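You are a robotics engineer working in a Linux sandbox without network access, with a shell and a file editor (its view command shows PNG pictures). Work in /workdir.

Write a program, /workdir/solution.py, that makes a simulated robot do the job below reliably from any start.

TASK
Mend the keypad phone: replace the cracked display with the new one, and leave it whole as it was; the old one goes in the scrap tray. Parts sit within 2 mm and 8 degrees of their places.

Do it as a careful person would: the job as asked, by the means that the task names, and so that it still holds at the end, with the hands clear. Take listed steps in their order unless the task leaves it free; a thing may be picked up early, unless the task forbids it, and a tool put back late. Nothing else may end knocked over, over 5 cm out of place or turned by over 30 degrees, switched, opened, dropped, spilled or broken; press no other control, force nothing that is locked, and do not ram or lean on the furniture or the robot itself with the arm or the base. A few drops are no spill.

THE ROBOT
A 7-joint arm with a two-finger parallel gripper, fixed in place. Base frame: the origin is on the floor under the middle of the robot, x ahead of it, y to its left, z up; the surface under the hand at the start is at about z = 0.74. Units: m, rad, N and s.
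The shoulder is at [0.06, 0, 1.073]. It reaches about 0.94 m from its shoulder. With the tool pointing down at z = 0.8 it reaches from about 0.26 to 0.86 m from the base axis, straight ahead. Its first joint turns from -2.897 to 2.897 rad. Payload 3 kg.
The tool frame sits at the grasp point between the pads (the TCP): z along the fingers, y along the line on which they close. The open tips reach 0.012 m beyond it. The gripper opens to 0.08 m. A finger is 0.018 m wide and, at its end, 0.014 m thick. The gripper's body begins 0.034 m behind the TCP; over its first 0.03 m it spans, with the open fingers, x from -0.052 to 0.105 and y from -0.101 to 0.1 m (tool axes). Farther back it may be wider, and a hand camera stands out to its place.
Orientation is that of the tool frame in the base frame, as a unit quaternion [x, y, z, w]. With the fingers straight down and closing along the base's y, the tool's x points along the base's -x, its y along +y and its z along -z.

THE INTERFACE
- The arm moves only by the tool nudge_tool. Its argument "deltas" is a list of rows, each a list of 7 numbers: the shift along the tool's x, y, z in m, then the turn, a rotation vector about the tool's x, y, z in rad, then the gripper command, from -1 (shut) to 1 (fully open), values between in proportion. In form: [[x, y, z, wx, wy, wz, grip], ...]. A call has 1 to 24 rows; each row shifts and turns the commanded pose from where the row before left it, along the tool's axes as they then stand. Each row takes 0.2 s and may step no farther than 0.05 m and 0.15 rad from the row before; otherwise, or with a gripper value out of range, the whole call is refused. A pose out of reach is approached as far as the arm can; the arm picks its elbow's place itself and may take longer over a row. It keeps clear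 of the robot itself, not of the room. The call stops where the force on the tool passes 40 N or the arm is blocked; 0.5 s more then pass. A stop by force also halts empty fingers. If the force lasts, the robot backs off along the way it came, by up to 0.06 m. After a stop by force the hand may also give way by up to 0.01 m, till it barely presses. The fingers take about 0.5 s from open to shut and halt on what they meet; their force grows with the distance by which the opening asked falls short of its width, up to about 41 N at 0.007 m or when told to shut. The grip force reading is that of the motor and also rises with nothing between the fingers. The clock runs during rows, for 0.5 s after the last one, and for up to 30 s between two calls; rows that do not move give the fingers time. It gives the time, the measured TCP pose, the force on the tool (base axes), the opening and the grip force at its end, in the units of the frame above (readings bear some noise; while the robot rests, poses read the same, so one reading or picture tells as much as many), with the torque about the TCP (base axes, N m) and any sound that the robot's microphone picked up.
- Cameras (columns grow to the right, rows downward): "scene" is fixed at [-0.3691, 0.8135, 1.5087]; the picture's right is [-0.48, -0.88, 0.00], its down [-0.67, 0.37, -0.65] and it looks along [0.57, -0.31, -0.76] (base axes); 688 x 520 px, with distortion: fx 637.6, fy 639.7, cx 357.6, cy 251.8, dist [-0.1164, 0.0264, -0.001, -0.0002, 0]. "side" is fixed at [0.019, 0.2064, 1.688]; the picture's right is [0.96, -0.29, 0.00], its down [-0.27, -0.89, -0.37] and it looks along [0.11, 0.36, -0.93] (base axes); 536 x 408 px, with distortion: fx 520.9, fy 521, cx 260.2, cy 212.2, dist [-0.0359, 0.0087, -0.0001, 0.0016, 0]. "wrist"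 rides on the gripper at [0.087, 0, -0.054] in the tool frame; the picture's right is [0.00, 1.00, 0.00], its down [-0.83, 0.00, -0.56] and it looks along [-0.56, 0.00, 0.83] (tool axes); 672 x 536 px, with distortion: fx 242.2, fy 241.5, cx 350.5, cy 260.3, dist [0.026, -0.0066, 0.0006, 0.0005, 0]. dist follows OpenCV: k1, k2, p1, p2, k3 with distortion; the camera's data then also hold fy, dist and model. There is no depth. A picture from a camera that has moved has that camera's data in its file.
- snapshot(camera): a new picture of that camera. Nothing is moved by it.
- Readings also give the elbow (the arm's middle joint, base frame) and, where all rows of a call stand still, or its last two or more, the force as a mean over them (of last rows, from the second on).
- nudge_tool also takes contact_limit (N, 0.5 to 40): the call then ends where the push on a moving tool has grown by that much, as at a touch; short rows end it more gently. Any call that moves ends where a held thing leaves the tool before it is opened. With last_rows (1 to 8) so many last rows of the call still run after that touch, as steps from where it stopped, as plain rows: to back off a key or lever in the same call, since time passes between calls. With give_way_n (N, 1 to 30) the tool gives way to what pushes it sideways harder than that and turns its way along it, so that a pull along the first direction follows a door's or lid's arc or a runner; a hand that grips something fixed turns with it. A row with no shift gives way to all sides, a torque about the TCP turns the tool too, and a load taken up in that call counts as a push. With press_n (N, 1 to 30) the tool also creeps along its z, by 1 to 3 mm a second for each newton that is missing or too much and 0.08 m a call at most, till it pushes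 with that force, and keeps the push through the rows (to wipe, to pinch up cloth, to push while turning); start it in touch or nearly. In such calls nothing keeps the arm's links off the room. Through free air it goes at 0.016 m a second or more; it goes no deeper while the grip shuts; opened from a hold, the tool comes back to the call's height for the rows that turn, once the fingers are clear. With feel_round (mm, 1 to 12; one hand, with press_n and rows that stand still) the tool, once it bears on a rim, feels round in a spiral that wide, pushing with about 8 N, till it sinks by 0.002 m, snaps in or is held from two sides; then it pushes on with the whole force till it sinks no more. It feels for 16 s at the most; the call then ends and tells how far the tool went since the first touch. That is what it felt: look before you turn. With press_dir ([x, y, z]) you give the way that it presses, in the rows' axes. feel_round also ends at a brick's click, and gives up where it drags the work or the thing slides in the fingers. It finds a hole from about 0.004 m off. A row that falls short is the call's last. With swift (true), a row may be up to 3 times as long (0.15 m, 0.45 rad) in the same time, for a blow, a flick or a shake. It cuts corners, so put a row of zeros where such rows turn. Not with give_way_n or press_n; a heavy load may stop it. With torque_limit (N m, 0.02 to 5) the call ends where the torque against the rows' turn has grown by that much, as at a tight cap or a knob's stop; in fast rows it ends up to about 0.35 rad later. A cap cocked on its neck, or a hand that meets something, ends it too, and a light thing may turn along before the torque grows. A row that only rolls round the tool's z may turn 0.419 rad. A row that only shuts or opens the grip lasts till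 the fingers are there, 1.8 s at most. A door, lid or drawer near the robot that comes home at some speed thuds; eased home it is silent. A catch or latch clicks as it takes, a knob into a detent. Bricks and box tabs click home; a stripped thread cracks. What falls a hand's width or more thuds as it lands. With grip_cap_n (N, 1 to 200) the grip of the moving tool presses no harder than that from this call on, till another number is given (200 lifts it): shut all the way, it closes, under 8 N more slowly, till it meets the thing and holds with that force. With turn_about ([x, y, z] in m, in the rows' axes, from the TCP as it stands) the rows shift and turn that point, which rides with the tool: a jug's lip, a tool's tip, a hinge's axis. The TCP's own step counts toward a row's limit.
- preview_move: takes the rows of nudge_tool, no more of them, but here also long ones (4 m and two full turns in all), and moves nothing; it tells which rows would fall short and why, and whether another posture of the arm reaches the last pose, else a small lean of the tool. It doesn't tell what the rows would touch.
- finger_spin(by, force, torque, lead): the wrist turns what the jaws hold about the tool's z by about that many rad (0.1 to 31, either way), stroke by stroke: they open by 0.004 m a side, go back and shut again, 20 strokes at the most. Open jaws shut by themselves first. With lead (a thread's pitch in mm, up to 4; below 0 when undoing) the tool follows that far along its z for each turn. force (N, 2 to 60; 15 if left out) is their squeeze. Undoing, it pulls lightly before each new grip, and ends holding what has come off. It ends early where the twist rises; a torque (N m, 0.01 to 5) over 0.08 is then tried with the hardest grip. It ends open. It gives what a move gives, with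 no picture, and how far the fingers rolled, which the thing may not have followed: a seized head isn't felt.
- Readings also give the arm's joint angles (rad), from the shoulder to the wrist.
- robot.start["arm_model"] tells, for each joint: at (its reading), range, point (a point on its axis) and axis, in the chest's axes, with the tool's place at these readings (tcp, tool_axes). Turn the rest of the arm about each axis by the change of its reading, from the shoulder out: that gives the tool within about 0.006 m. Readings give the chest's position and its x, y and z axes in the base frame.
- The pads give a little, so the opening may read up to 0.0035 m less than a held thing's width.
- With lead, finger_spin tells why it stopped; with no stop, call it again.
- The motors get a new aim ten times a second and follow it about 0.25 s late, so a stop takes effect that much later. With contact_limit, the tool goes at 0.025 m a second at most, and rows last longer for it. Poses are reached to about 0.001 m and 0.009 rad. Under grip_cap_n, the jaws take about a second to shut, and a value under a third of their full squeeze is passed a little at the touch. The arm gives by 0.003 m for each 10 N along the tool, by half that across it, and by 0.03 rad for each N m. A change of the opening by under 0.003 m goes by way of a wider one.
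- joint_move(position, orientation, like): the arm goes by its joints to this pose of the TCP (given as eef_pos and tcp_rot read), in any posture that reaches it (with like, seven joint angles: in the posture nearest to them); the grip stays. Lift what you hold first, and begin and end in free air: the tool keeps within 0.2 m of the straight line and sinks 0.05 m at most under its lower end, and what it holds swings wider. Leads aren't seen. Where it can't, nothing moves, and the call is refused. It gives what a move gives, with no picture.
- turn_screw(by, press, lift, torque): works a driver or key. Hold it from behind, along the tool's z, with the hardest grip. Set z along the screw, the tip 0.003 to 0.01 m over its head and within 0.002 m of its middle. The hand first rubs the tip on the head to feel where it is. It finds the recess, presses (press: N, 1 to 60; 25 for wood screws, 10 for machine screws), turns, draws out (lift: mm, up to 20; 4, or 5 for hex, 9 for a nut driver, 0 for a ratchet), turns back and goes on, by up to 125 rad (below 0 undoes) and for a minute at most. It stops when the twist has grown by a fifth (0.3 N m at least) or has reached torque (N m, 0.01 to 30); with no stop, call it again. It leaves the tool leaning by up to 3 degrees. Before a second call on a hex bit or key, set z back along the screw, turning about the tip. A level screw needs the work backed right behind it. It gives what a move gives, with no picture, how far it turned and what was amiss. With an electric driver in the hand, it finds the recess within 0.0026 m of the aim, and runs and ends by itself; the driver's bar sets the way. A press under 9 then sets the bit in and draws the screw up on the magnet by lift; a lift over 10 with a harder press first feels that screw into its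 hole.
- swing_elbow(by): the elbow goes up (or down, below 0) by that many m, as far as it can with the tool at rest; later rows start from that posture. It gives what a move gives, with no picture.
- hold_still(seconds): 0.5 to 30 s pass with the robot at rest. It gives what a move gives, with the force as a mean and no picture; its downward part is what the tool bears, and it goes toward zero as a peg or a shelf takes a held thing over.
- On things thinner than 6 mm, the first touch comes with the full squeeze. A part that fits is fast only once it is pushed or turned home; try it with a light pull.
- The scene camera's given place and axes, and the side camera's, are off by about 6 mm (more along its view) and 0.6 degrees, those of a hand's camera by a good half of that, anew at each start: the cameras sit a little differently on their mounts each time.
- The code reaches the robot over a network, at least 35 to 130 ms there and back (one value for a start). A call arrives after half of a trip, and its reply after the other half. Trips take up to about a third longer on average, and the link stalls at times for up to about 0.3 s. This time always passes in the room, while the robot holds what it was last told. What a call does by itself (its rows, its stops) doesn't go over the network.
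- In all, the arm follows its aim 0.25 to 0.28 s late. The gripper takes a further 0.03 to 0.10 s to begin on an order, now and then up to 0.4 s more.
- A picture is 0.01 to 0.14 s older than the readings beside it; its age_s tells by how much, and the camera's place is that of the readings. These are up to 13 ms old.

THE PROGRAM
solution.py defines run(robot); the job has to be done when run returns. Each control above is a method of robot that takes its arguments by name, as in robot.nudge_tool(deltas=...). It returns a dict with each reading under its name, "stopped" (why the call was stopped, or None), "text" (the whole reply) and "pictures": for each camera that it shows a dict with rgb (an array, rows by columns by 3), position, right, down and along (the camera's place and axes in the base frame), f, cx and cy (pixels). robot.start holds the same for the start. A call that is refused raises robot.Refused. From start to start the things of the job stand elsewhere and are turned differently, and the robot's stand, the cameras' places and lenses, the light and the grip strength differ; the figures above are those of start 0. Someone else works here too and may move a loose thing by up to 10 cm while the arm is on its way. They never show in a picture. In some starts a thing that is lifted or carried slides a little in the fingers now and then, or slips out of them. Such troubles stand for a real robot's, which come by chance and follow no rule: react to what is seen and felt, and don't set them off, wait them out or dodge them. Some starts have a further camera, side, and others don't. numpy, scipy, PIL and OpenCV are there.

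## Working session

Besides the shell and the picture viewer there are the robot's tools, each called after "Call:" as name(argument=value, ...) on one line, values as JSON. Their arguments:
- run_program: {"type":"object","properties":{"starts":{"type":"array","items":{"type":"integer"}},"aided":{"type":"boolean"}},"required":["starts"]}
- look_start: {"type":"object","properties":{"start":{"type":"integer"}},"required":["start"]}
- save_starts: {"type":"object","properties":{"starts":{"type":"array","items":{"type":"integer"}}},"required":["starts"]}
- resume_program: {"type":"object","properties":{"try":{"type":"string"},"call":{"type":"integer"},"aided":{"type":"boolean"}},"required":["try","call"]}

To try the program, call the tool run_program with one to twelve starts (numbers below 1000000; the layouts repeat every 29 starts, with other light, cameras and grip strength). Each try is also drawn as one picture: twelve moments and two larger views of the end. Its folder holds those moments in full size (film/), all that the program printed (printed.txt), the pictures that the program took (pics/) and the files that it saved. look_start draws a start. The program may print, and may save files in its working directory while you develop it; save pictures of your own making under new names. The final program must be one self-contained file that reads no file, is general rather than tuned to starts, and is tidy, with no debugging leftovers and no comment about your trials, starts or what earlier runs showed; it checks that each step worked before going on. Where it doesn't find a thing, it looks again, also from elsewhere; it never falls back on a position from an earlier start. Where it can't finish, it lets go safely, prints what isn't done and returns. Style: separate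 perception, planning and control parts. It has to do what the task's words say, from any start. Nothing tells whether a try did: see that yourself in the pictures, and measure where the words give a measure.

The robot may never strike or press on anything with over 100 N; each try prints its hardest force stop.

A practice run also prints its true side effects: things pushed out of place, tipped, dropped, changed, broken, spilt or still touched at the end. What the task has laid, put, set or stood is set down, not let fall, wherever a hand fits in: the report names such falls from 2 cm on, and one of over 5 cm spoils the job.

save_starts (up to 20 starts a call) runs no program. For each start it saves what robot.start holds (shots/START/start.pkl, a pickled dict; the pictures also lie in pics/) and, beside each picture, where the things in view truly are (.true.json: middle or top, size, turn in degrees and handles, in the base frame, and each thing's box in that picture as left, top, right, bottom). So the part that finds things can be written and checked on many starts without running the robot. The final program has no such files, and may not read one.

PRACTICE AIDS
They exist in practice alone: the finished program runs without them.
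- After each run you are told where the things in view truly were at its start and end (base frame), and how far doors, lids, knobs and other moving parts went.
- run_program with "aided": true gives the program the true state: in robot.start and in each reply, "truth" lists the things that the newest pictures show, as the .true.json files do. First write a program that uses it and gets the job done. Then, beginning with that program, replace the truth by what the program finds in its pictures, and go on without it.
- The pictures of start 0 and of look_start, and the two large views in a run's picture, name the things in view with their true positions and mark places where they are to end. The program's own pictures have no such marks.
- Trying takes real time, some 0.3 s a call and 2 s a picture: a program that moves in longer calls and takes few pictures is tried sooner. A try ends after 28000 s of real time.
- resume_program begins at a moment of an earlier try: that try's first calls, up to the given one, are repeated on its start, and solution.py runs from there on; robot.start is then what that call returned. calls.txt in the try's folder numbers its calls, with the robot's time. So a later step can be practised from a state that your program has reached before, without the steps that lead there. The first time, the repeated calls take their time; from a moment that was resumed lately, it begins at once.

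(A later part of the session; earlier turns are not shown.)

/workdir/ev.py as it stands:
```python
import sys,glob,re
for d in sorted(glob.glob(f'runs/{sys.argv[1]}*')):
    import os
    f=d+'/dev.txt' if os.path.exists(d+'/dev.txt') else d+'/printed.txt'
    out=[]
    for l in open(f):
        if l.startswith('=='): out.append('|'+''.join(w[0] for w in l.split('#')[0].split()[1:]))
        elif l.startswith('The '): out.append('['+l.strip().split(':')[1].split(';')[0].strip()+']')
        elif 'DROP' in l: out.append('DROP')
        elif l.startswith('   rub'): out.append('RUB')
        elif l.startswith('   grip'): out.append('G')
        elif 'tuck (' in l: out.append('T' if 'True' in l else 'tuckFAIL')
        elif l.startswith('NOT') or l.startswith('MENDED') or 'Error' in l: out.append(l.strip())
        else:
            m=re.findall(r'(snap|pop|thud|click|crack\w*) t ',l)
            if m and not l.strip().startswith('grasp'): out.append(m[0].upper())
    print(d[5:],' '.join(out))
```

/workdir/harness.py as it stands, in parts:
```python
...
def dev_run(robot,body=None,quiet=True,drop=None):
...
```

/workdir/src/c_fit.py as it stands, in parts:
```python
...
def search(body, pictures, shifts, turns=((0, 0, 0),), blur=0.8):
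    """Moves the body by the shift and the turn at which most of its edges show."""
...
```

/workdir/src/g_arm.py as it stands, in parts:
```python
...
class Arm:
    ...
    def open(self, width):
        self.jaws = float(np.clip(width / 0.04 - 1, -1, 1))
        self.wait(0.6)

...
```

View /workdir/v/mast2.png

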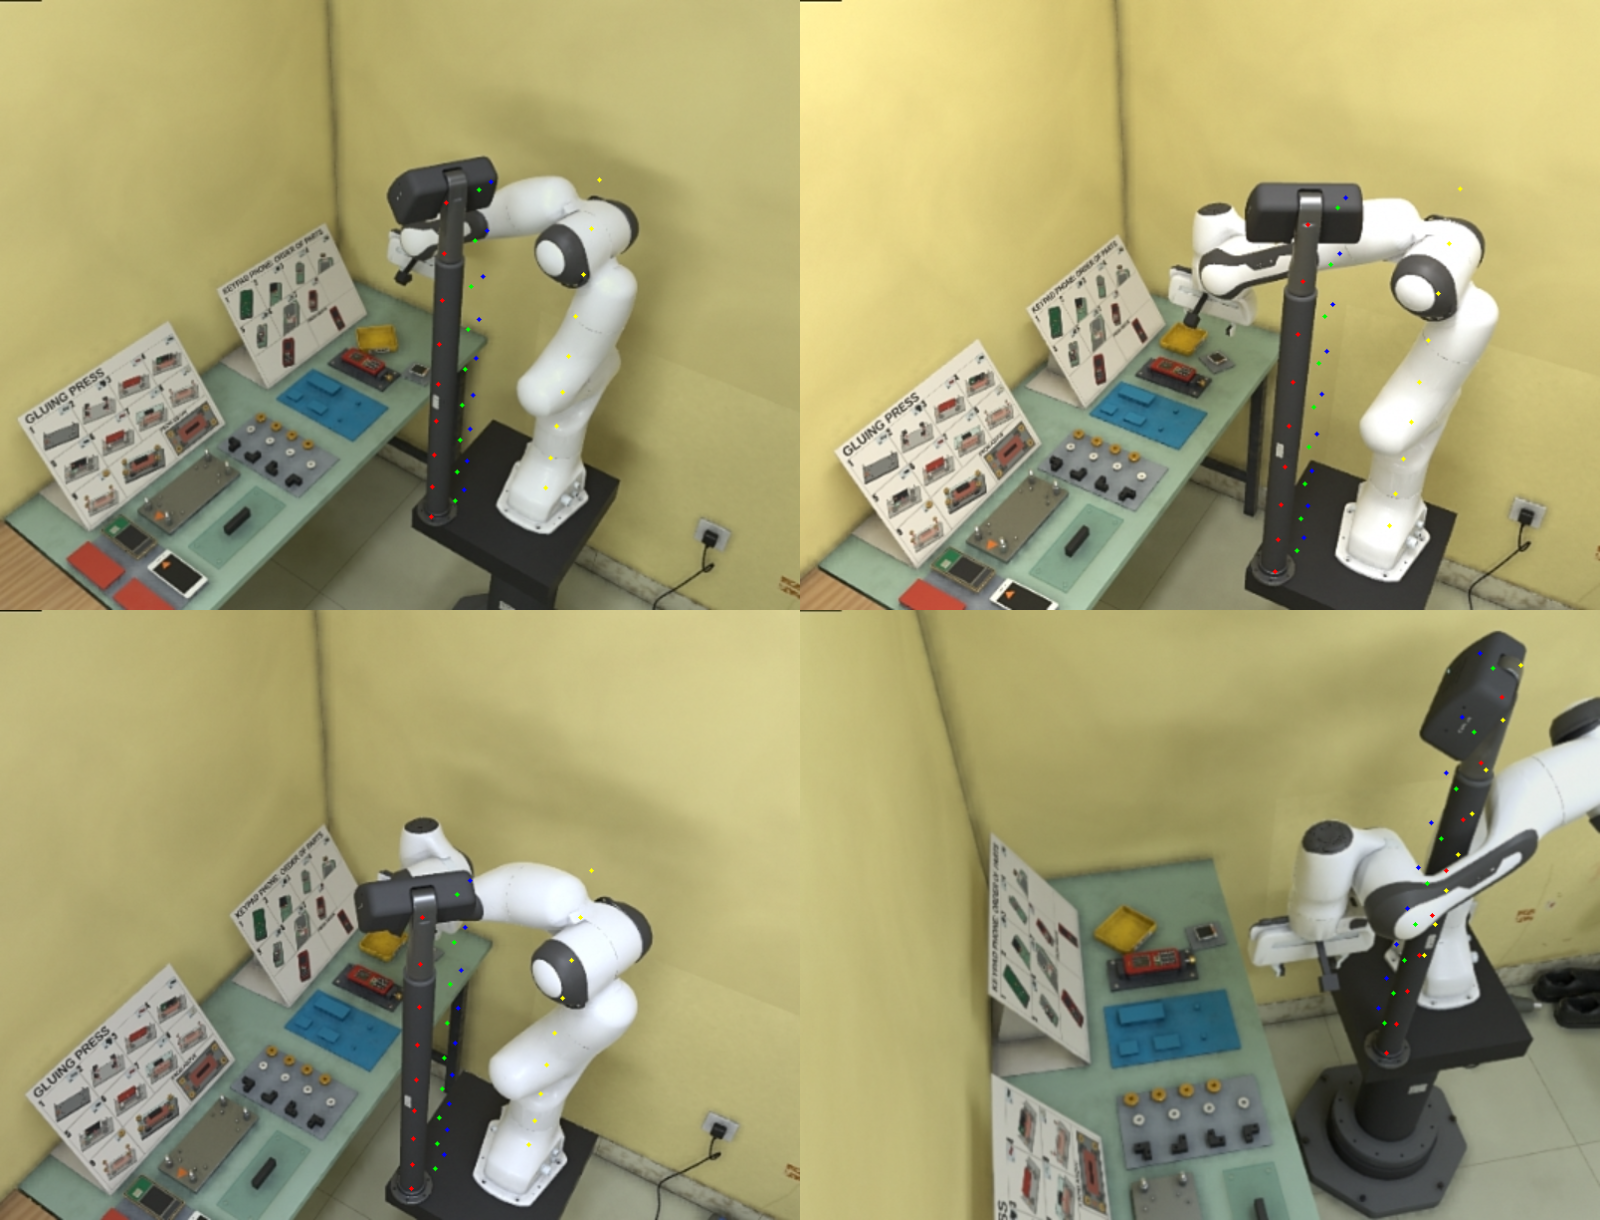

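```bash
cd /workdir && for r in 020 021 022 023 025 026 027 028; do python ev.py $r 2>/dev/null | grep -E '\[|DROP|NOT' | cut -c1-420; done
```

```text
020_start2 |sc POP |sc |sk |sk |sf POP |sf |sod NOT DONE Stuck('the scrap tray does not stay in its place')
020_start25 |sc POP |sc |sk |sk |sf POP |sf |sod NOT DONE Stuck('the scrap tray does not stay in its place')
020_start28 |sc POP |sc |sk [it slipped out of the fingers] |rk |sk |sk |sf POP |sf |sod THUD [it slipped out of the fingers] |rod |sod NOT DONE Stuck('the old display is not to be seen')
021_start10 |sc POP |sc |sk |sk |sf POP |sf |sod |sod |ind [it slipped out of the fingers] |rnd |ind [it sits too high in the fingers to be seated] |rnd |ind T |ind |if SNAP T |if |is |ik T |ik |ir |ic SNAP T |ic MENDED
021_start2 |sc POP |sc |sk |sk |sf POP |sf |sod |sod |ind T |ind [it slipped out of the fingers] |rnd |ind T |ind T |ind |if SNAP T |if |is |ik T |ik |ir |ic SNAP T |ic MENDED
021_start25 |sc POP |sc |sk |sk |sf POP |sf |sod |sod |ind [it sits too high in the fingers to be seated] |rnd |ind T |ind |if SNAP T |if |is |ik T |ik |ir |ic SNAP T |ic MENDED
021_start4 |sc POP |sc |sk [it slipped out of the fingers] |rk |sk |sk |sf POP |sf |sod |sod |ind T |ind |if SNAP T |if POP SNAP T |if |is |ik POP T |ik SNAP T |ik T |ik T |ik T |ik T |ik T |ik T NOT DONE Stuck('the keypad cannot be brought to its place')
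021_start8 |sc POP |sc |sk |sk |sf POP |sf |sod |sod |ind [it slipped out of the fingers] |rnd |ind T |ind |if SNAP T |if |is |ik POP T |ik |ir |ic SNAP T |ic MENDED
021_start9 |sc POP |sc |sk |sk |sf POP |sf |sod |sod |ind [something is in the way of the fingers] |rnd |ind T |ind |if SNAP T |if |is |ik T |ik |ir |ic SNAP T |ic MENDED
023_start4 |sc POP SNAP POP |sc |sk |sk |sf POP |sf |sod |sod |ind |ind |if SNAP |if |is |ik [it slipped out of the fingers] |rk |ik |ik |ir |mf |ic SNAP |ic |mc MENDED
025_start1 |sc POP [it slipped in the fingers] |rc |sc |is RUB |is RUB |is |ir RUB |ir |is RUB |is |ir RUB |ir |ir RUB |ir |ss |ss |is POP |is SNAP RUB |is G NOT DONE Mishap('something is in the way of the fingers') ['scrap the old display', 'fit the cover', 'fit the rocker', 'fit the new display', 'latch the phone']
025_start14 |sc POP |sc NOT DONE Mishap('the fingers did not close on its sides') ['scrap the old display', 'fit the cover', 'fit the speaker', 'fit the new display', 'latch the phone']
026_start0 |sc POP |sc |sk DROP [it slipped in the fingers] |rk |sk G |sk |sr [the arm did not get to where it was sent] |rr |sr NOT DONE Stuck('the rocker is not to be seen') ['scrap the old display', 'fit the cover', 'fit the keypad', 'fit the rocker', 'fit the new display', 'latch the phone']
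026_start12 |sc POP DROP [it slipped in the fingers] |rc |sc G [something is in the way of the fingers] |rc |sc G [something is in the way of the fingers] |rc |sc G [something is in the way of the fingers] |rc |sc G [something is in the way of the fingers] |rc |sc G [something is in the way of the fingers] |rc |sc G [something is in the way of the fingers] |rc |sc G [something is in the way of the fingers] |rc |sc G 
026_start14 |sc POP |sc |sk |sk |sf POP DROP [it slipped in the fingers] |rf |sf |sf |ss G [something is in the way of the fingers] |rs |ss G [something is in the way of the fingers] |rs |ss G [something is in the way of the fingers] |rs |ss G [something is in the way of the fingers] |rs |ss [something is in the way of the fingers] |rs |ss G [something is in the way of the fingers] |rs |ss G [something is in the way 
026_start17 |sc POP SNAP POP DROP [it slipped in the fingers] |rc |sc G [something is in the way of the fingers] |rc |sc G [something is in the way of the fingers] |rc |sc G [something is in the way of the fingers] |rc |sc G [something is in the way of the fingers] |rc |sc G [something is in the way of the fingers] |rc |sc G [something is in the way of the fingers] |rc |sc G [something is in the way of the fingers] |
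026_start19 |sc POP |sc |sk |sk |sf POP DROP [it slipped in the fingers] |rf |sf G [something is in the way of the fingers] |rf |sf G [something is in the way of the fingers] |rf |sf G [something is in the way of the fingers] |rf |sf G [something is in the way of the fingers] |rf |sf G [something is in the way of the fingers] |rf |sf G [something is in the way of the fingers] |rf |sf G [something is in the way of the
026_start3 |sc POP |sc |sk |sk |sf POP DROP [it slipped in the fingers] |rf |sf G [something is in the way of the fingers] |rf |sf G [something is in the way of the fingers] |rf |sf G [something is in the way of the fingers] |rf |sf G [something is in the way of the fingers] |rf |sf G [something is in the way of the fingers] |rf |sf G [something is in the way of the fingers] |rf |sf G [something is in the way of the 
026_start5 |sc POP |sc |sk |sk |sf POP DROP [it slipped in the fingers] |rf |sf G [something is in the way of the fingers] |rf |sf G [something is in the way of the fingers] |rf |sf G [something is in the way of the fingers] |rf |sf G |sf |sod DROP [it slipped in the fingers] |rod |sod G |sod |sod |ind DROP [it slipped in the fingers] |rnd |ind G [something is in the way of the fingers] |rnd |ind G [something is in t
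026_start7 |sc POP DROP [it slipped in the fingers] |rc |sc NOT DONE Stuck('the cover is not to be seen') ['scrap the old display', 'fit the cover', 'fit the new display', 'latch the phone']
027_start20 |sc POP |sc |sk |sk |sf POP |sf |sod [it slipped in the fingers] |rod |sod |ind |ind |if SNAP |if |is |ik |ik |ir |mf |ic SNAP |ic |mc |ir MENDED
028_start116 NOT DONE Mishap('the arm did not get to where it was sent') ['scrap the old display', 'fit the cover', 'fit the keypad', 'fit the rocker', 'fit the frame', 'fit the speaker', 'fit the new display']
028_start118 |sc POP |sc |sk |sk |sf POP |sf |sod [it slipped in the fingers] |rod |sod |ind [it slipped in the fingers] |rnd |ind |ind |if SNAP |if |is RUB |ik |ik |ir |mf |ic SNAP |ic |mc |ir MENDED
028_start124 |sc POP |sc |sk |sk |sf POP |sf |sod |sod |ind |ind |if SNAP |if |is |ik [it sits too high in the fingers to be seated] |rk |ik [it sits too high in the fingers to be seated] |rk |ik |ik |ir RUB |mf |ic SNAP |ic |mc |ir MENDED
```

```bash
cd /workdir && cat > t26.py <<'EOF'
import glob,re,os,sys
for d in sorted(glob.glob('runs/0[2-9]*')):
    if d.startswith('runs/026') or not os.path.exists(d+'/dev.txt') or not os.path.exists(d+'/moves.txt'): continue
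    if len(sys.argv)>1 and not any(d.startswith('runs/'+a) for a in sys.argv[1:]): continue
    L=open(d+'/dev.txt').readlines(); M={int(l.split()[0]):l.strip() for l in open(d+'/moves.txt')}
    for i,l in enumerate(L):
        if l.startswith('The ') and ('slipped' in l or 'too high' in l or 'not show' in l):
            n=int(re.search(r'#(\d+)',L[i+1]).group(1))
            print('##',d,l.strip())
            for k in range(n-2,n+1):
                if k in M: print('    ',re.sub(r'\[-?0?\.?\d[^\]]*,[^\]]*,[^\]]*,[^\]]*\]','',M[k])[:200])
            for x in L[i+1:i+12]:
                if 'locate' in x: print('    ',x.strip()[:200]); break
EOF
python t26.py
```

```text
## runs/023_start4 The keypad: it slipped out of the fingers; trying again.
     233 install keypad 2 d [0.1 0.1 3.1]  [568.7 421.3 791.7]  [0.6, -0.7, -0.2] 0.0388
     234 install keypad 2 d [-0.4 -0.3 -0.5]  [568.8 421.3 791.8]  [1.3, 0.6, 0.1] 0.0388
     235 install keypad 15 d [ 0.5 -0.3  8.4] {'contact_limit': 1.5} [569.  422.2 789.3]  [-0.6, 0.1, -0.3] 0.0352 stopped in row 7: the force on the tool changed by as much a
     locate keypad vs guess [ 2.21 -0.21  0.2   0.19  0.78  0.26] m 0.16 s 1.00 [377.51 525.92 761.34]
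## runs/025_start1 The cover: it slipped in the fingers; trying again.
     48 set_aside cover 7 d [-40.2 120.3   0.1]  [ 490.4 -299.1  798.7]  [-0.2, 0.0, -0.5] 0.0489
     49 set_aside cover 16 d [ 0.1 -0.4 29.5] {'contact_limit': 2} [ 490.6 -299.   773.1]  [0.3, 1.0, 0.7] 0.0002 stopped in row 15: the held thing left the tool; the command
     locate cover vs guess [-1.62 -0.39 -6.33  0.25 -0.13  0.09] m 0.94 s 1.00 [ 489.92 -296.9   760.56  -89.97    0.28]
## runs/027_start20 The old display: it slipped in the fingers; trying again.
     137 scrap old display 3 d [19.1  0.   1.3]  [616.  593.  784.4]  [0.26, -0.02, 0.08] 0.0353
     139 scrap old display 12 d [-2.6 -0.6 20.4] {'contact_limit': 2} [615.4 594.  768. ]  [0.7, -0.1, -0.2] 0.0114 stopped in row 10: the held thing left the tool; the command
     locate tray [626.64 605.89 738.57   0.06   0.31 179.81] m 0.82
## runs/028_start118 The old display: it slipped in the fingers; trying again.
     133 scrap old display 11 d [ -33.6 -155.    13.7]  [424.6 605.4 780.3]  [0.53, -0.06, 0.15] 0.035
     135 scrap old display 11 d [-0.  -0.3 19.7] {'contact_limit': 2} [425.6 606.  768.7]  [0.6, 0.1, 0.2] 0.0186 stopped in row 8: the held thing left the tool; the commande
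     locate tray [424.99 606.02 739.08  -1.87  -0.55   0.04] m 0.83
## runs/028_start118 The new display: it slipped in the fingers; trying again.
     164 install new display 5 d [ 0.  0. -4.]  [457.4 486.9 777.6]  [0.09, 0.42, 0.07] 0.0352
     166 install new display 13 d [-73.2 191.1 -21.7]  [362.5 530.1 790.2]  [0.2, 0.6, -1.0] 0.0205 stopped in row 8: the held thing left the tool; the commande
     locate display vs guess [ 3.74 -3.05 -0.13 11.31  9.14 -0.03] m 0.16 s 1.00 [367.74 525.19 773.99  -3.12  14.55] crack 6.5
## runs/028_start124 The keypad: it sits too high in the fingers to be seated; trying again.
     238 install keypad 14 d [ 101.1 -195.2  -21.3]  [519.6 474.1 797.7]  [0.64, -0.13, -0.11] 0.0392
     239 install keypad 3 d [ 0.4 -0.6  4.5] {'contact_limit': 3} [520.1 473.1 793.6]  [-0.7, -1.0, -0.6] 0.0392
     locate keypad vs guess [-0.19  0.98 -0.99 -0.13 -0.18 -0.28] m 0.93 s 1.00 [325.14 577.12 761.47  -0.39   0.22]
## runs/028_start124 The keypad: it sits too high in the fingers to be seated; trying again.
     265 install keypad 14 d [ 103.4 -196.6  -19.7]  [519.7 472.7 799.4]  [0.38, -0.09, -0.16] 0.0389
     266 install keypad 3 d [ 0.5 -0.4  5.8] {'contact_limit': 3} [520.1 471.8 793.7]  [0.1, 0.3, -0.3] 0.0389
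     locate keypad vs guess [ 0.29  1.76 -1.27 -0.08 -0.13 -0.69] m 0.93 s 1.00 [324.67 577.27 761.5   -0.78   0.15]
```

```bash
cd /workdir && cat > solution.py <<'EOF'
import sys
sys.path.insert(0,'/workdir')
from harness import *
def run(robot): dev_run(robot,drop=(0.25,))
EOF
```

```text
(no output)
```

Call:
run_program(starts=[29,32,33,35,36,38,40,41,46,48], aided=true)

```text
start 29: the program ran to its end; ended at 633 s after 391 calls; force stops 0; side effects: none; picture: runs/035_start29/film.png
truly, at the start (base frame, m): new display middle [0.197, 0.468, 0.755], turned 8.0 degrees; keypad middle [0.12, 0.572, 0.774], turned 0.0 degrees; menu rocker middle [0.12, 0.588, 0.777], turned 0.0 degrees; display frame middle [0.12, 0.625, 0.773], turned 0.0 degrees; front cover middle [0.12, 0.6, 0.774], turned 0.0 degrees; cracked display middle [0.12, 0.621, 0.772], turned 0.0 degrees; scrap top [0.237, 0.643, 0.744], turned -46.0 degrees; thumb nut middle [-0.193, 0.529, 0.752], turned 180.0 degrees; work rest middle [-0.035, 0.585, 0.75], turned 0.0 degrees; nylon washer middle [-0.238, 0.481, 0.755], turned 0.0 degrees; thumb nut middle [-0.193, 0.582, 0.752], turned 180.0 degrees; nylon washer middle [-0.238, 0.547, 0.755], turned 0.0 degrees; thumb nut middle [-0.193, 0.634, 0.752], turned 180.0 degrees; corner block middle [-0.301, 0.48, 0.753], turned 0.0 degrees; nylon washer middle [-0.238, 0.613, 0.755], turned 0.0 degrees; fittings board middle [-0.25, 0.58, 0.746], turned 0.0 degrees
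truly, at the end (base frame, m): new display middle [0.12, 0.621, 0.772], turned 0.0 degrees; keypad middle [0.12, 0.572, 0.774], turned 0.0 degrees; menu rocker middle [0.12, 0.588, 0.777], turned 0.0 degrees; display frame middle [0.12, 0.625, 0.773], turned 0.0 degrees; front cover middle [0.12, 0.6, 0.774], turned 0.0 degrees; cracked display middle [0.237, 0.643, 0.746], turned 0.0 degrees; scrap top [0.237, 0.643, 0.744], turned -46.0 degrees; work rest middle [-0.035, 0.585, 0.75], turned 0.0 degrees; display rest middle [0.196, 0.468, 0.746], turned 5.0 degrees; scrap tray middle [0.237, 0.643, 0.751], turned -46.0 degrees; thumb nut middle [-0.193, 0.529, 0.752], turned 180.0 degrees; thumb nut middle [-0.193, 0.582, 0.752], turned 180.0 degrees; keypad phone leaflet middle [0.117, 0.846, 0.873], turned -1.0 degrees; thumb nut middle [-0.193, 0.634, 0.752], turned 180.0 degrees; thumb nut middle [-0.193, 0.687, 0.752], turned 180.0 degrees; nylon washer middle [-0.238, 0.547, 0.755], turned 0.0 degrees
MENDED
calls 391 pics 73 sim 632.6 real 719

start 32: the program ran to its end; ended at 184 s after 86 calls; force stops 0; side effects: none; picture: runs/035_start32/film.png
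truly, at the start (base frame, m): new display middle [0.656, 0.428, 0.755], turned 33.0 degrees; keypad middle [0.47, 0.472, 0.774], turned 0.0 degrees; menu rocker middle [0.47, 0.488, 0.777], turned 0.0 degrees; display frame middle [0.47, 0.524, 0.773], turned 0.0 degrees; front cover middle [0.47, 0.5, 0.774], turned 0.0 degrees; cracked display middle [0.47, 0.521, 0.772], turned 0.0 degrees; scrap top [0.587, 0.567, 0.744], turned 173.0 degrees; corner block middle [0.052, 0.445, 0.753], turned 90.0 degrees; corner block middle [0.049, 0.379, 0.753], turned 0.0 degrees; nylon washer middle [0.112, 0.447, 0.755], turned 0.0 degrees; corner block middle [0.052, 0.514, 0.753], turned 180.0 degrees; nylon washer middle [0.112, 0.381, 0.755], turned 0.0 degrees; nylon washer middle [0.112, 0.513, 0.755], turned 0.0 degrees; fittings board middle [0.1, 0.48, 0.746], turned 0.0 degrees; thumb nut middle [0.157, 0.429, 0.752], turned 180.0 degrees; thumb nut middle [0.157, 0.482, 0.752], turned 180.0 degrees
truly, at the end (base frame, m): new display middle [0.656, 0.428, 0.755], turned 33.0 degrees; ear speaker middle [0.47, 0.549, 0.774], turned 0.0 degrees; keypad middle [0.47, 0.472, 0.774], turned 0.0 degrees; menu rocker middle [0.47, 0.488, 0.777], turned 0.0 degrees; display frame middle [0.47, 0.524, 0.773], turned 0.0 degrees; front cover middle [0.392, 0.516, 0.754], turned 176.0 degrees; cracked display middle [0.47, 0.521, 0.772], turned 0.0 degrees; scrap top [0.587, 0.567, 0.744], turned 173.0 degrees; work rest middle [0.315, 0.485, 0.75], turned 0.0 degrees; scrap tray middle [0.587, 0.567, 0.751], turned 173.0 degrees; display rest middle [0.656, 0.428, 0.746], turned 30.0 degrees; thumb nut middle [0.157, 0.429, 0.752], turned 180.0 degrees; thumb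 nut middle [0.157, 0.482, 0.752], turned 180.0 degrees; keypad phone leaflet middle [0.475, 0.737, 0.873], turned -1.0 degrees; thumb nut middle [0.157, 0.534, 0.752], turned 180.0 degrees; thumb nut middle [0.157, 0.587, 0.752], turned 180.0 degrees
NOT DONE Stuck('the cover is not to be seen') ['scrap the old display', 'fit the cover', 'fit the new display', 'latch the phone']
calls 86 pics 27 sim 184.2 real 287

start 33: the program ran to its end; ended at 272 s after 141 calls; force stops 0; side effects: none; picture: runs/035_start33/film.png
truly, at the start (base frame, m): new display middle [0.69, 0.336, 0.755], turned 24.0 degrees; keypad middle [0.57, 0.422, 0.774], turned 0.0 degrees; menu rocker middle [0.57, 0.438, 0.777], turned 0.0 degrees; display frame middle [0.57, 0.474, 0.773], turned 0.0 degrees; front cover middle [0.57, 0.45, 0.774], turned 0.0 degrees; cracked display middle [0.57, 0.471, 0.772], turned 0.0 degrees; scrap top [0.694, 0.488, 0.744], turned 114.0 degrees; thumb nut middle [0.257, 0.431, 0.752], turned 180.0 degrees; thumb nut middle [0.257, 0.484, 0.752], turned 180.0 degrees; thumb nut middle [0.257, 0.379, 0.752], turned 180.0 degrees; nylon washer middle [0.212, 0.463, 0.755], turned 0.0 degrees; nylon washer middle [0.212, 0.397, 0.755], turned 0.0 degrees; thumb nut middle [0.257, 0.537, 0.752], turned 180.0 degrees; fittings board middle [0.2, 0.43, 0.746], turned 0.0 degrees; nylon washer middle [0.212, 0.529, 0.755], turned 0.0 degrees; work rest middle [0.415, 0.435, 0.75], turned 0.0 degrees
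truly, at the end (base frame, m): new display middle [0.69, 0.336, 0.755], turned 24.0 degrees; ear speaker middle [0.57, 0.499, 0.774], turned 0.0 degrees; keypad middle [0.57, 0.422, 0.774], turned 0.0 degrees; menu rocker middle [0.57, 0.438, 0.777], turned 0.0 degrees; display frame middle [0.57, 0.474, 0.773], turned 0.0 degrees; front cover middle [0.512, 0.471, 0.751], turned -1.0 degrees; cracked display middle [0.57, 0.471, 0.772], turned 0.0 degrees; scrap top [0.694, 0.488, 0.744], turned 114.0 degrees; work rest middle [0.415, 0.435, 0.75], turned 0.0 degrees; display rest middle [0.69, 0.336, 0.746], turned 21.0 degrees; scrap tray middle [0.694, 0.488, 0.751], turned 114.0 degrees; thumb nut middle [0.257, 0.379, 0.752], turned 180.0 degrees; keypad phone leaflet middle [0.539, 0.689, 0.873], turned -3.0 degrees; thumb nut middle [0.257, 0.431, 0.752], turned 180.0 degrees; thumb nut middle [0.257, 0.484, 0.752], turned 180.0 degrees; thumb nut middle [0.257, 0.537, 0.752], turned 180.0 degrees
NOT DONE Stuck('the cover cannot be brought to its place') ['scrap the old display', 'fit the cover', 'fit the new display', 'latch the phone']
calls 141 pics 34 sim 271.6 real 340

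start 35: the program ran to its end; ended at 177 s after 91 calls; force stops 0; side effects: none; picture: runs/035_start35/film.png
truly, at the start (base frame, m): new display middle [0.666, 0.347, 0.755], turned 26.0 degrees; keypad middle [0.57, 0.422, 0.774], turned 0.0 degrees; menu rocker middle [0.57, 0.438, 0.777], turned 0.0 degrees; display frame middle [0.57, 0.474, 0.773], turned 0.0 degrees; front cover middle [0.57, 0.45, 0.774], turned 0.0 degrees; cracked display middle [0.57, 0.471, 0.772], turned 0.0 degrees; scrap top [0.725, 0.505, 0.744], turned 0.0 degrees; thumb nut middle [0.257, 0.379, 0.752], turned 180.0 degrees; work rest middle [0.415, 0.435, 0.75], turned 0.0 degrees; thumb nut middle [0.257, 0.431, 0.752], turned 180.0 degrees; nylon washer middle [0.212, 0.331, 0.755], turned 0.0 degrees; nylon washer middle [0.212, 0.397, 0.755], turned 0.0 degrees; thumb nut middle [0.257, 0.484, 0.752], turned 180.0 degrees; nylon washer middle [0.212, 0.463, 0.755], turned 0.0 degrees; fittings board middle [0.2, 0.43, 0.746], turned 0.0 degrees; thumb nut middle [0.257, 0.537, 0.752], turned 180.0 degrees
truly, at the end (base frame, m): new display middle [0.666, 0.347, 0.755], turned 26.0 degrees; ear speaker middle [0.57, 0.499, 0.774], turned 0.0 degrees; keypad middle [0.57, 0.422, 0.774], turned 0.0 degrees; menu rocker middle [0.57, 0.438, 0.777], turned 1.0 degrees; display frame middle [0.57, 0.474, 0.773], turned 0.0 degrees; front cover middle [0.532, 0.453, 0.773], turned 2.0 degrees; cracked display middle [0.57, 0.471, 0.772], turned 0.0 degrees; scrap top [0.725, 0.505, 0.744], turned 0.0 degrees; work rest middle [0.415, 0.435, 0.75], turned 0.0 degrees; display rest middle [0.666, 0.347, 0.746], turned 23.0 degrees; scrap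 tray middle [0.725, 0.505, 0.751], turned 0.0 degrees; thumb nut middle [0.257, 0.379, 0.752], turned 180.0 degrees; thumb nut middle [0.257, 0.431, 0.752], turned 180.0 degrees; keypad phone leaflet middle [0.556, 0.693, 0.873], turned -1.0 degrees; thumb nut middle [0.257, 0.484, 0.752], turned 180.0 degrees; thumb nut middle [0.257, 0.537, 0.752], turned 180.0 degrees
NOT DONE Stuck('the cover is not to be seen') ['scrap the old display', 'fit the cover', 'fit the new display', 'latch the phone']
calls 91 pics 23 sim 176.8 real 264

start 36: the program ran to its end; ended at 838 s after 462 calls; force stops 0; side effects: none; picture: runs/035_start36/film.png
truly, at the start (base frame, m): new display middle [0.664, 0.336, 0.755], turned -5.0 degrees; keypad middle [0.52, 0.422, 0.774], turned 0.0 degrees; menu rocker middle [0.52, 0.438, 0.777], turned 0.0 degrees; display frame middle [0.52, 0.475, 0.773], turned 0.0 degrees; front cover middle [0.52, 0.45, 0.774], turned 0.0 degrees; cracked display middle [0.52, 0.471, 0.772], turned 0.0 degrees; scrap top [0.675, 0.505, 0.744], turned 0.0 degrees
truly, at the end (base frame, m): new display middle [0.52, 0.471, 0.772], turned 0.0 degrees; ear speaker middle [0.52, 0.499, 0.774], turned 1.0 degrees; keypad middle [0.52, 0.422, 0.774], turned 0.0 degrees; menu rocker middle [0.521, 0.438, 0.777], turned 0.0 degrees; display frame middle [0.52, 0.475, 0.773], turned 0.0 degrees; front cover middle [0.465, 0.46, 0.749], turned 0.0 degrees; cracked display middle [0.669, 0.499, 0.746], turned 0.0 degrees; scrap top [0.675, 0.505, 0.744], turned 0.0 degrees; work rest middle [0.365, 0.435, 0.75], turned 0.0 degrees; display rest middle [0.664, 0.336, 0.746], turned -8.0 degrees; scrap tray middle [0.675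, 0.505, 0.751], turned 0.0 degrees; thumb nut middle [0.207, 0.379, 0.752], turned 180.0 degrees; thumb nut middle [0.207, 0.432, 0.752], turned 180.0 degrees; keypad phone leaflet middle [0.51, 0.69, 0.873], turned 1.0 degrees; thumb nut middle [0.207, 0.484, 0.752], turned 180.0 degrees; thumb nut middle [0.207, 0.537, 0.752], turned 180.0 degrees
NOT DONE Stuck('the cover cannot be brought to its place') ['fit the cover', 'latch the phone']
calls 462 pics 100 sim 837.6 real 880

start 38: the program ran to its end; ended at 318 s after 145 calls; force stops 0; side effects: none; picture: runs/035_start38/film.png
truly, at the start (base frame, m): new display middle [0.643, 0.42, 0.755], turned 14.0 degrees; keypad middle [0.52, 0.522, 0.774], turned 0.0 degrees; menu rocker middle [0.52, 0.538, 0.777], turned 0.0 degrees; display frame middle [0.52, 0.574, 0.773], turned 0.0 degrees; front cover middle [0.52, 0.55, 0.774], turned 0.0 degrees; cracked display middle [0.52, 0.571, 0.772], turned 0.0 degrees; scrap top [0.675, 0.605, 0.744], turned 0.0 degrees; display rest middle [0.643, 0.42, 0.746], turned 11.0 degrees
truly, at the end (base frame, m): new display middle [0.643, 0.42, 0.755], turned 14.0 degrees; ear speaker middle [0.52, 0.599, 0.774], turned 0.0 degrees; keypad middle [0.52, 0.522, 0.774], turned 0.0 degrees; menu rocker middle [0.52, 0.538, 0.777], turned 0.0 degrees; display frame middle [0.52, 0.574, 0.773], turned 0.0 degrees; front cover middle [0.444, 0.578, 0.753], turned 0.0 degrees; cracked display middle [0.52, 0.571, 0.772], turned 0.0 degrees; scrap top [0.675, 0.605, 0.744], turned 0.0 degrees; work rest middle [0.365, 0.535, 0.75], turned 0.0 degrees; display rest middle [0.643, 0.42, 0.746], turned 11.0 degrees; scrap tray middle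 [0.675, 0.605, 0.751], turned 0.0 degrees; thumb nut middle [0.207, 0.479, 0.752], turned 180.0 degrees; keypad phone leaflet middle [0.524, 0.784, 0.873], turned 1.0 degrees; thumb nut middle [0.207, 0.532, 0.752], turned 180.0 degrees; thumb nut middle [0.207, 0.584, 0.752], turned 180.0 degrees; thumb nut middle [0.207, 0.637, 0.752], turned 180.0 degrees
NOT DONE Stuck('the cover cannot be brought to its place') ['scrap the old display', 'fit the cover', 'fit the new display', 'latch the phone']
calls 145 pics 34 sim 318.3 real 394

start 40: the program ran to its end; ended at 1358 s after 747 calls; force stops 0; side effects: none; picture: runs/035_start40/film.png
truly, at the start (base frame, m): new display middle [0.634, 0.433, 0.755], turned 33.0 degrees; keypad middle [0.52, 0.522, 0.774], turned 0.0 degrees; menu rocker middle [0.52, 0.538, 0.777], turned 0.0 degrees; display frame middle [0.52, 0.574, 0.773], turned 0.0 degrees; front cover middle [0.52, 0.55, 0.774], turned 0.0 degrees; cracked display middle [0.52, 0.571, 0.772], turned 0.0 degrees; scrap top [0.643, 0.593, 0.744], turned -54.0 degrees; thumb nut middle [0.207, 0.479, 0.752], turned 180.0 degrees; nylon washer middle [0.162, 0.431, 0.755], turned 0.0 degrees; thumb nut middle [0.207, 0.532, 0.752], turned 180.0 degrees; work rest middle [0.365, 0.535, 0.75], turned 0.0 degrees; nylon washer middle [0.162, 0.497, 0.755], turned 0.0 degrees; thumb nut middle [0.207, 0.584, 0.752], turned 180.0 degrees; nylon washer middle [0.162, 0.563, 0.755], turned 0.0 degrees; fittings board middle [0.15, 0.53, 0.746], turned 0.0 degrees; corner block middle [0.102, 0.495, 0.753], turned 90.0 degrees
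truly, at the end (base frame, m): new display middle [0.466, 0.605, 0.747], turned 94.0 degrees; ear speaker middle [0.52, 0.599, 0.774], turned -1.0 degrees; keypad middle [0.521, 0.522, 0.774], turned 0.0 degrees; menu rocker middle [0.521, 0.537, 0.777], turned 0.0 degrees; display frame middle [0.52, 0.574, 0.773], turned 0.0 degrees; front cover middle [0.465, 0.555, 0.751], turned 0.0 degrees; cracked display middle [0.63, 0.578, 0.746], turned 135.0 degrees; scrap top [0.643, 0.593, 0.744], turned -54.0 degrees; work rest middle [0.365, 0.535, 0.75], turned 0.0 degrees; display rest middle [0.634, 0.433, 0.746], turned 30.0 degrees; scrap tray middle [0.643, 0.593, 0.751], turned -54.0 degrees; thumb nut middle [0.207, 0.479, 0.752], turned 180.0 degrees; thumb nut middle [0.207, 0.532, 0.752], turned 180.0 degrees; keypad phone leaflet middle [0.56, 0.789, 0.873], turned -1.0 degrees; thumb nut middle [0.207, 0.584, 0.752], turned 180.0 degrees; thumb nut middle [0.207, 0.637, 0.752], turned 180.0 degrees
NOT DONE Stuck('the cover cannot be brought to its place') ['fit the cover', 'latch the phone']
calls 747 pics 137 sim 1358.2 real 1348

start 41: the program ran to its end; ended at 273 s after 138 calls; force stops 0; side effects: none; picture: runs/035_start41/film.png
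truly, at the start (base frame, m): new display middle [0.632, 0.434, 0.755], turned -14.0 degrees; keypad middle [0.47, 0.522, 0.774], turned 0.0 degrees; menu rocker middle [0.47, 0.538, 0.777], turned 0.0 degrees; display frame middle [0.47, 0.574, 0.773], turned 0.0 degrees; front cover middle [0.47, 0.55, 0.774], turned 0.0 degrees; cracked display middle [0.47, 0.571, 0.772], turned 0.0 degrees; scrap top [0.613, 0.59, 0.744], turned 106.0 degrees; work rest middle [0.315, 0.535, 0.75], turned 0.0 degrees; display rest middle [0.632, 0.434, 0.746], turned -17.0 degrees; thumb nut middle [0.157, 0.532, 0.752], turned 180.0 degrees; nylon washer middle [0.112, 0.497, 0.755], turned 0.0 degrees; thumb nut middle [0.157, 0.584, 0.752], turned 180.0 degrees; scrap tray middle [0.613, 0.59, 0.751], turned 106.0 degrees; nylon washer middle [0.112, 0.563, 0.755], turned 0.0 degrees; fittings board middle [0.1, 0.53, 0.746], turned 0.0 degrees; thumb nut middle [0.157, 0.637, 0.752], turned 180.0 degrees
truly, at the end (base frame, m): new display middle [0.632, 0.434, 0.755], turned -14.0 degrees; ear speaker middle [0.47, 0.599, 0.774], turned 0.0 degrees; keypad middle [0.47, 0.522, 0.774], turned 0.0 degrees; menu rocker middle [0.47, 0.538, 0.777], turned 0.0 degrees; display frame middle [0.47, 0.574, 0.773], turned 0.0 degrees; front cover middle [0.39, 0.577, 0.754], turned -2.0 degrees; cracked display middle [0.47, 0.571, 0.772], turned 0.0 degrees; scrap top [0.613, 0.59, 0.744], turned 106.0 degrees; work rest middle [0.315, 0.535, 0.75], turned 0.0 degrees; display rest middle [0.632, 0.434, 0.746], turned -17.0 degrees; scrap tray middle [0.613, 0.59, 0.751], turned 106.0 degrees; thumb nut middle [0.157, 0.479, 0.752], turned 180.0 degrees; thumb nut middle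 [0.157, 0.532, 0.752], turned 180.0 degrees; keypad phone leaflet middle [0.465, 0.792, 0.873], turned 1.0 degrees; thumb nut middle [0.157, 0.584, 0.752], turned 180.0 degrees; thumb nut middle [0.157, 0.637, 0.752], turned 180.0 degrees
NOT DONE Stuck('the cover cannot be brought to its place') ['scrap the old display', 'fit the cover', 'fit the new display', 'latch the phone']
calls 138 pics 34 sim 273.0 real 336

start 46: the program ran to its end; ended at 652 s after 366 calls; force stops 0; side effects: none; picture: runs/035_start46/film.png
truly, at the start (base frame, m): new display middle [0.646, 0.466, 0.755], turned 2.0 degrees; keypad middle [0.47, 0.522, 0.774], turned 0.0 degrees; menu rocker middle [0.47, 0.538, 0.777], turned 0.0 degrees; front cover middle [0.47, 0.55, 0.774], turned 0.0 degrees; cracked display middle [0.47, 0.571, 0.772], turned 0.0 degrees; scrap top [0.625, 0.605, 0.744], turned 0.0 degrees
truly, at the end (base frame, m): new display middle [0.47, 0.57, 0.772], turned 0.0 degrees; keypad middle [0.471, 0.522, 0.774], turned 0.0 degrees; menu rocker middle [0.471, 0.537, 0.777], turned 0.0 degrees; display frame middle [0.47, 0.574, 0.773], turned 0.0 degrees; front cover middle [0.47, 0.55, 0.774], turned 0.0 degrees; cracked display middle [0.617, 0.597, 0.746], turned 137.0 degrees; scrap top [0.625, 0.605, 0.744], turned 0.0 degrees; work rest middle [0.315, 0.535, 0.75], turned 0.0 degrees; display rest middle [0.646, 0.466, 0.746], turned -1.0 degrees; scrap tray middle [0.625, 0.605, 0.751], turned 0.0 degrees; thumb nut middle [0.157, 0.479, 0.752], turned 180.0 degrees; thumb nut middle [0.157, 0.532, 0.752], turned 180.0 degrees; keypad phone leaflet middle [0.507, 0.791, 0.873], turned 2.0 degrees; thumb nut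 middle [0.157, 0.584, 0.752], turned 180.0 degrees; thumb nut middle [0.157, 0.637, 0.752], turned 180.0 degrees; nylon washer middle [0.112, 0.497, 0.755], turned 0.0 degrees
MENDED
calls 366 pics 73 sim 652.0 real 715

start 48: the program ran to its end; ended at 471 s after 216 calls; force stops 0; side effects: none; picture: runs/035_start48/film.png
truly, at the start (base frame, m): new display middle [0.553, 0.402, 0.755], turned 26.0 degrees; keypad middle [0.37, 0.472, 0.774], turned 0.0 degrees; menu rocker middle [0.37, 0.488, 0.777], turned 0.0 degrees; display frame middle [0.37, 0.524, 0.773], turned 0.0 degrees; front cover middle [0.37, 0.5, 0.774], turned 0.0 degrees; cracked display middle [0.37, 0.521, 0.772], turned 0.0 degrees; scrap top [0.525, 0.555, 0.744], turned 0.0 degrees; work rest middle [0.215, 0.485, 0.75], turned 0.0 degrees; thumb nut middle [0.057, 0.429, 0.752], turned 180.0 degrees; thumb nut middle [0.057, 0.482, 0.752], turned 180.0 degrees; thumb nut middle [0.057, 0.534, 0.752], turned 180.0 degrees; nylon washer middle [0.012, 0.381, 0.755], turned 0.0 degrees; nylon washer middle [0.012, 0.447, 0.755], turned 0.0 degrees; keypad phone leaflet middle [0.351, 0.738, 0.873], turned 3.0 degrees; display rest middle [0.553, 0.402, 0.746], turned 23.0 degrees; nylon washer middle [0.012, 0.513, 0.755], turned 0.0 degrees
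truly, at the end (base frame, m): new display middle [0.553, 0.402, 0.755], turned 26.0 degrees; ear speaker middle [0.282, 0.505, 0.754], turned -3.0 degrees; keypad middle [0.176, 0.576, 0.757], turned 0.0 degrees; menu rocker middle [0.176, 0.592, 0.76], turned 0.0 degrees; display frame middle [0.294, 0.481, 0.754], turned 163.0 degrees; front cover middle [0.25, 0.54, 0.757], turned -1.0 degrees; cracked display middle [0.37, 0.521, 0.772], turned 0.0 degrees; scrap top [0.525, 0.555, 0.744], turned 0.0 degrees; work rest middle [0.215, 0.485, 0.75], turned 0.0 degrees; display rest middle [0.553, 0.402, 0.746], turned 23.0 degrees; scrap tray middle [0.525, 0.555, 0.751], turned 0.0 degrees; thumb nut middle [0.057, 0.429, 0.752], turned 180.0 degrees; keypad phone leaflet middle [0.351, 0.738, 0.873], turned 3.0 degrees; thumb nut middle [0.057, 0.482, 0.752], turned 180.0 degrees; thumb nut middle [0.057, 0.534, 0.752], turned 180.0 degrees; thumb nut middle [0.057, 0.587, 0.752], turned 180.0 degrees
een') ['scrap the old display', 'fit the cover', 'fit the keypad', 'fit the rocker', 'fit the frame', 'fit the speaker', 'fit the new display', 'latch the phone']
calls 216 pics 79 sim 470.5 real 644
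```

```bash
cd /workdir; python ev.py 035 | sed 's/something is in the way of the fingers/inway/g; s/it slipped in the fingers/slip/g' | cut -c1-700
```

```text
035_start29 |sc POP |sc |sk |sk |sf POP |sf |sod |sod |ind DROP [slip] |rnd |ind G |ind |ind |if SNAP |if |is RUB |ik |ik |ir |mf |ic SNAP |ic |mc |ir MENDED
035_start32 |sc POP DROP [slip] |rc |sc NOT DONE Stuck('the cover is not to be seen') ['scrap the old display', 'fit the cover', 'fit the new display', 'latch the phone']
035_start33 |sc POP DROP [slip] |rc |sc G [inway] |rc |sc G [inway] |rc |sc G [inway] |rc |sc G [inway] |rc |sc G [inway] |rc |sc G [inway] |rc |sc G [inway] |rc |sc G [inway] |rc |sc G [inway] |rc NOT DONE Stuck('the cover cannot be brought to its place') ['scrap the old display', 'fit the cover', 'fit the new display', 'latch the phone']
035_start35 |sc POP DROP [slip] |rc |sc NOT DONE Stuck('the cover is not to be seen') ['scrap the old display', 'fit the cover', 'fit the new display', 'latch the phone']
035_start36 |sc POP |sc |sk |sk |sf POP |sf |sod DROP [slip] |rod |sod G |sod |sod |ind |ind |if SNAP |if |is |ik |ik |ir |mf |ic DROP [slip] |rc |ic G [inway] |rc |ic G [inway] |rc |ic G [inway] |rc |ic G [inway] |rc |ic G [inway] |rc |sc G [inway] |rc |sc G [inway] |rc |sc G [inway] |rc |sc G [inway] |rc |sc G [inway] |rc |sc G [inway] |rc |sc G [inway] |rc |sc G [inway] |rc |sc G [inway] |rc |sc G [inway] |rc NOT DONE Stuck('the cover cannot be brought to its place') ['fit the cover', 'latch the phone']
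035_start38 |sc POP DROP [slip] |rc |sc G [inway] |rc |sc G [inway] |rc |sc G [inway] |rc |sc G [inway] |rc |sc G [inway] |rc |sc G [inway] |rc |sc G [inway] |rc |sc G [inway] |rc |sc G [inway] |rc NOT DONE Stuck('the cover cannot be brought to its place') ['scrap the old display', 'fit the cover', 'fit the new display', 'latch the phone']
035_start40 |sc POP |sc |sk |sk |sf POP |sf |sod |sod |ind DROP [slip] |rnd |ind G |ind |ind |if DROP [slip] |rf |if |ss |ss |if |if [it does not go into its seat] |rf |if |if SNAP |if |is |is RUB |ik [slip] |rk |ik [slip] |rk |ik |ik |ir |mf |ic DROP [slip] |rc |ic G [inway] |rc |ic G [inway] |rc |ic G [inway] |rc |ic G [inway] |rc |ic G [inway] |rc |sc G [inway] |rc |sc G [inway] |rc |sc G [inway] |rc |sc G [inway] |rc |sc G [inway] |rc |sc G [inway] |rc |sc G [inway] |rc |sc G [inway] |rc |sc G [inway] |rc |sc G [inway] |rc NOT DONE Stuck('the cover cannot be brought to its place') ['fit the cover', 'latch the phone']
035_start41 |sc POP DROP [slip] |rc |sc G [inway] |rc |sc G [inway] |rc |sc G [inway] |rc |sc G [inway] |rc |sc G [inway] |rc |sc G [inway] |rc |sc G [inway] |rc |sc G [inway] |rc |sc G [inway] |rc NOT DONE Stuck('the cover cannot be brought to its place') ['scrap the old display', 'fit the cover', 'fit the new display', 'latch the phone']
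035_start46 |sc POP |sc |sk [slip] |rk |sk |sf POP |sf |sod [slip] |rod |sod G |sod |sod |ind |ind |if SNAP |if |is |ik |ik |ir |mf |ic SNAP |ic |mc |ir MENDED
035_start48 |sc POP |sc |sk |sk |sf POP DROP [slip] |rf |sf NOT DONE Stuck('the frame is not to be seen') ['scrap the old display', 'fit the cover', 'fit the keypad', 'fit the rocker', 'fit the frame', 'fit the speaker', 'fit the new display', 'latch the phone']
```

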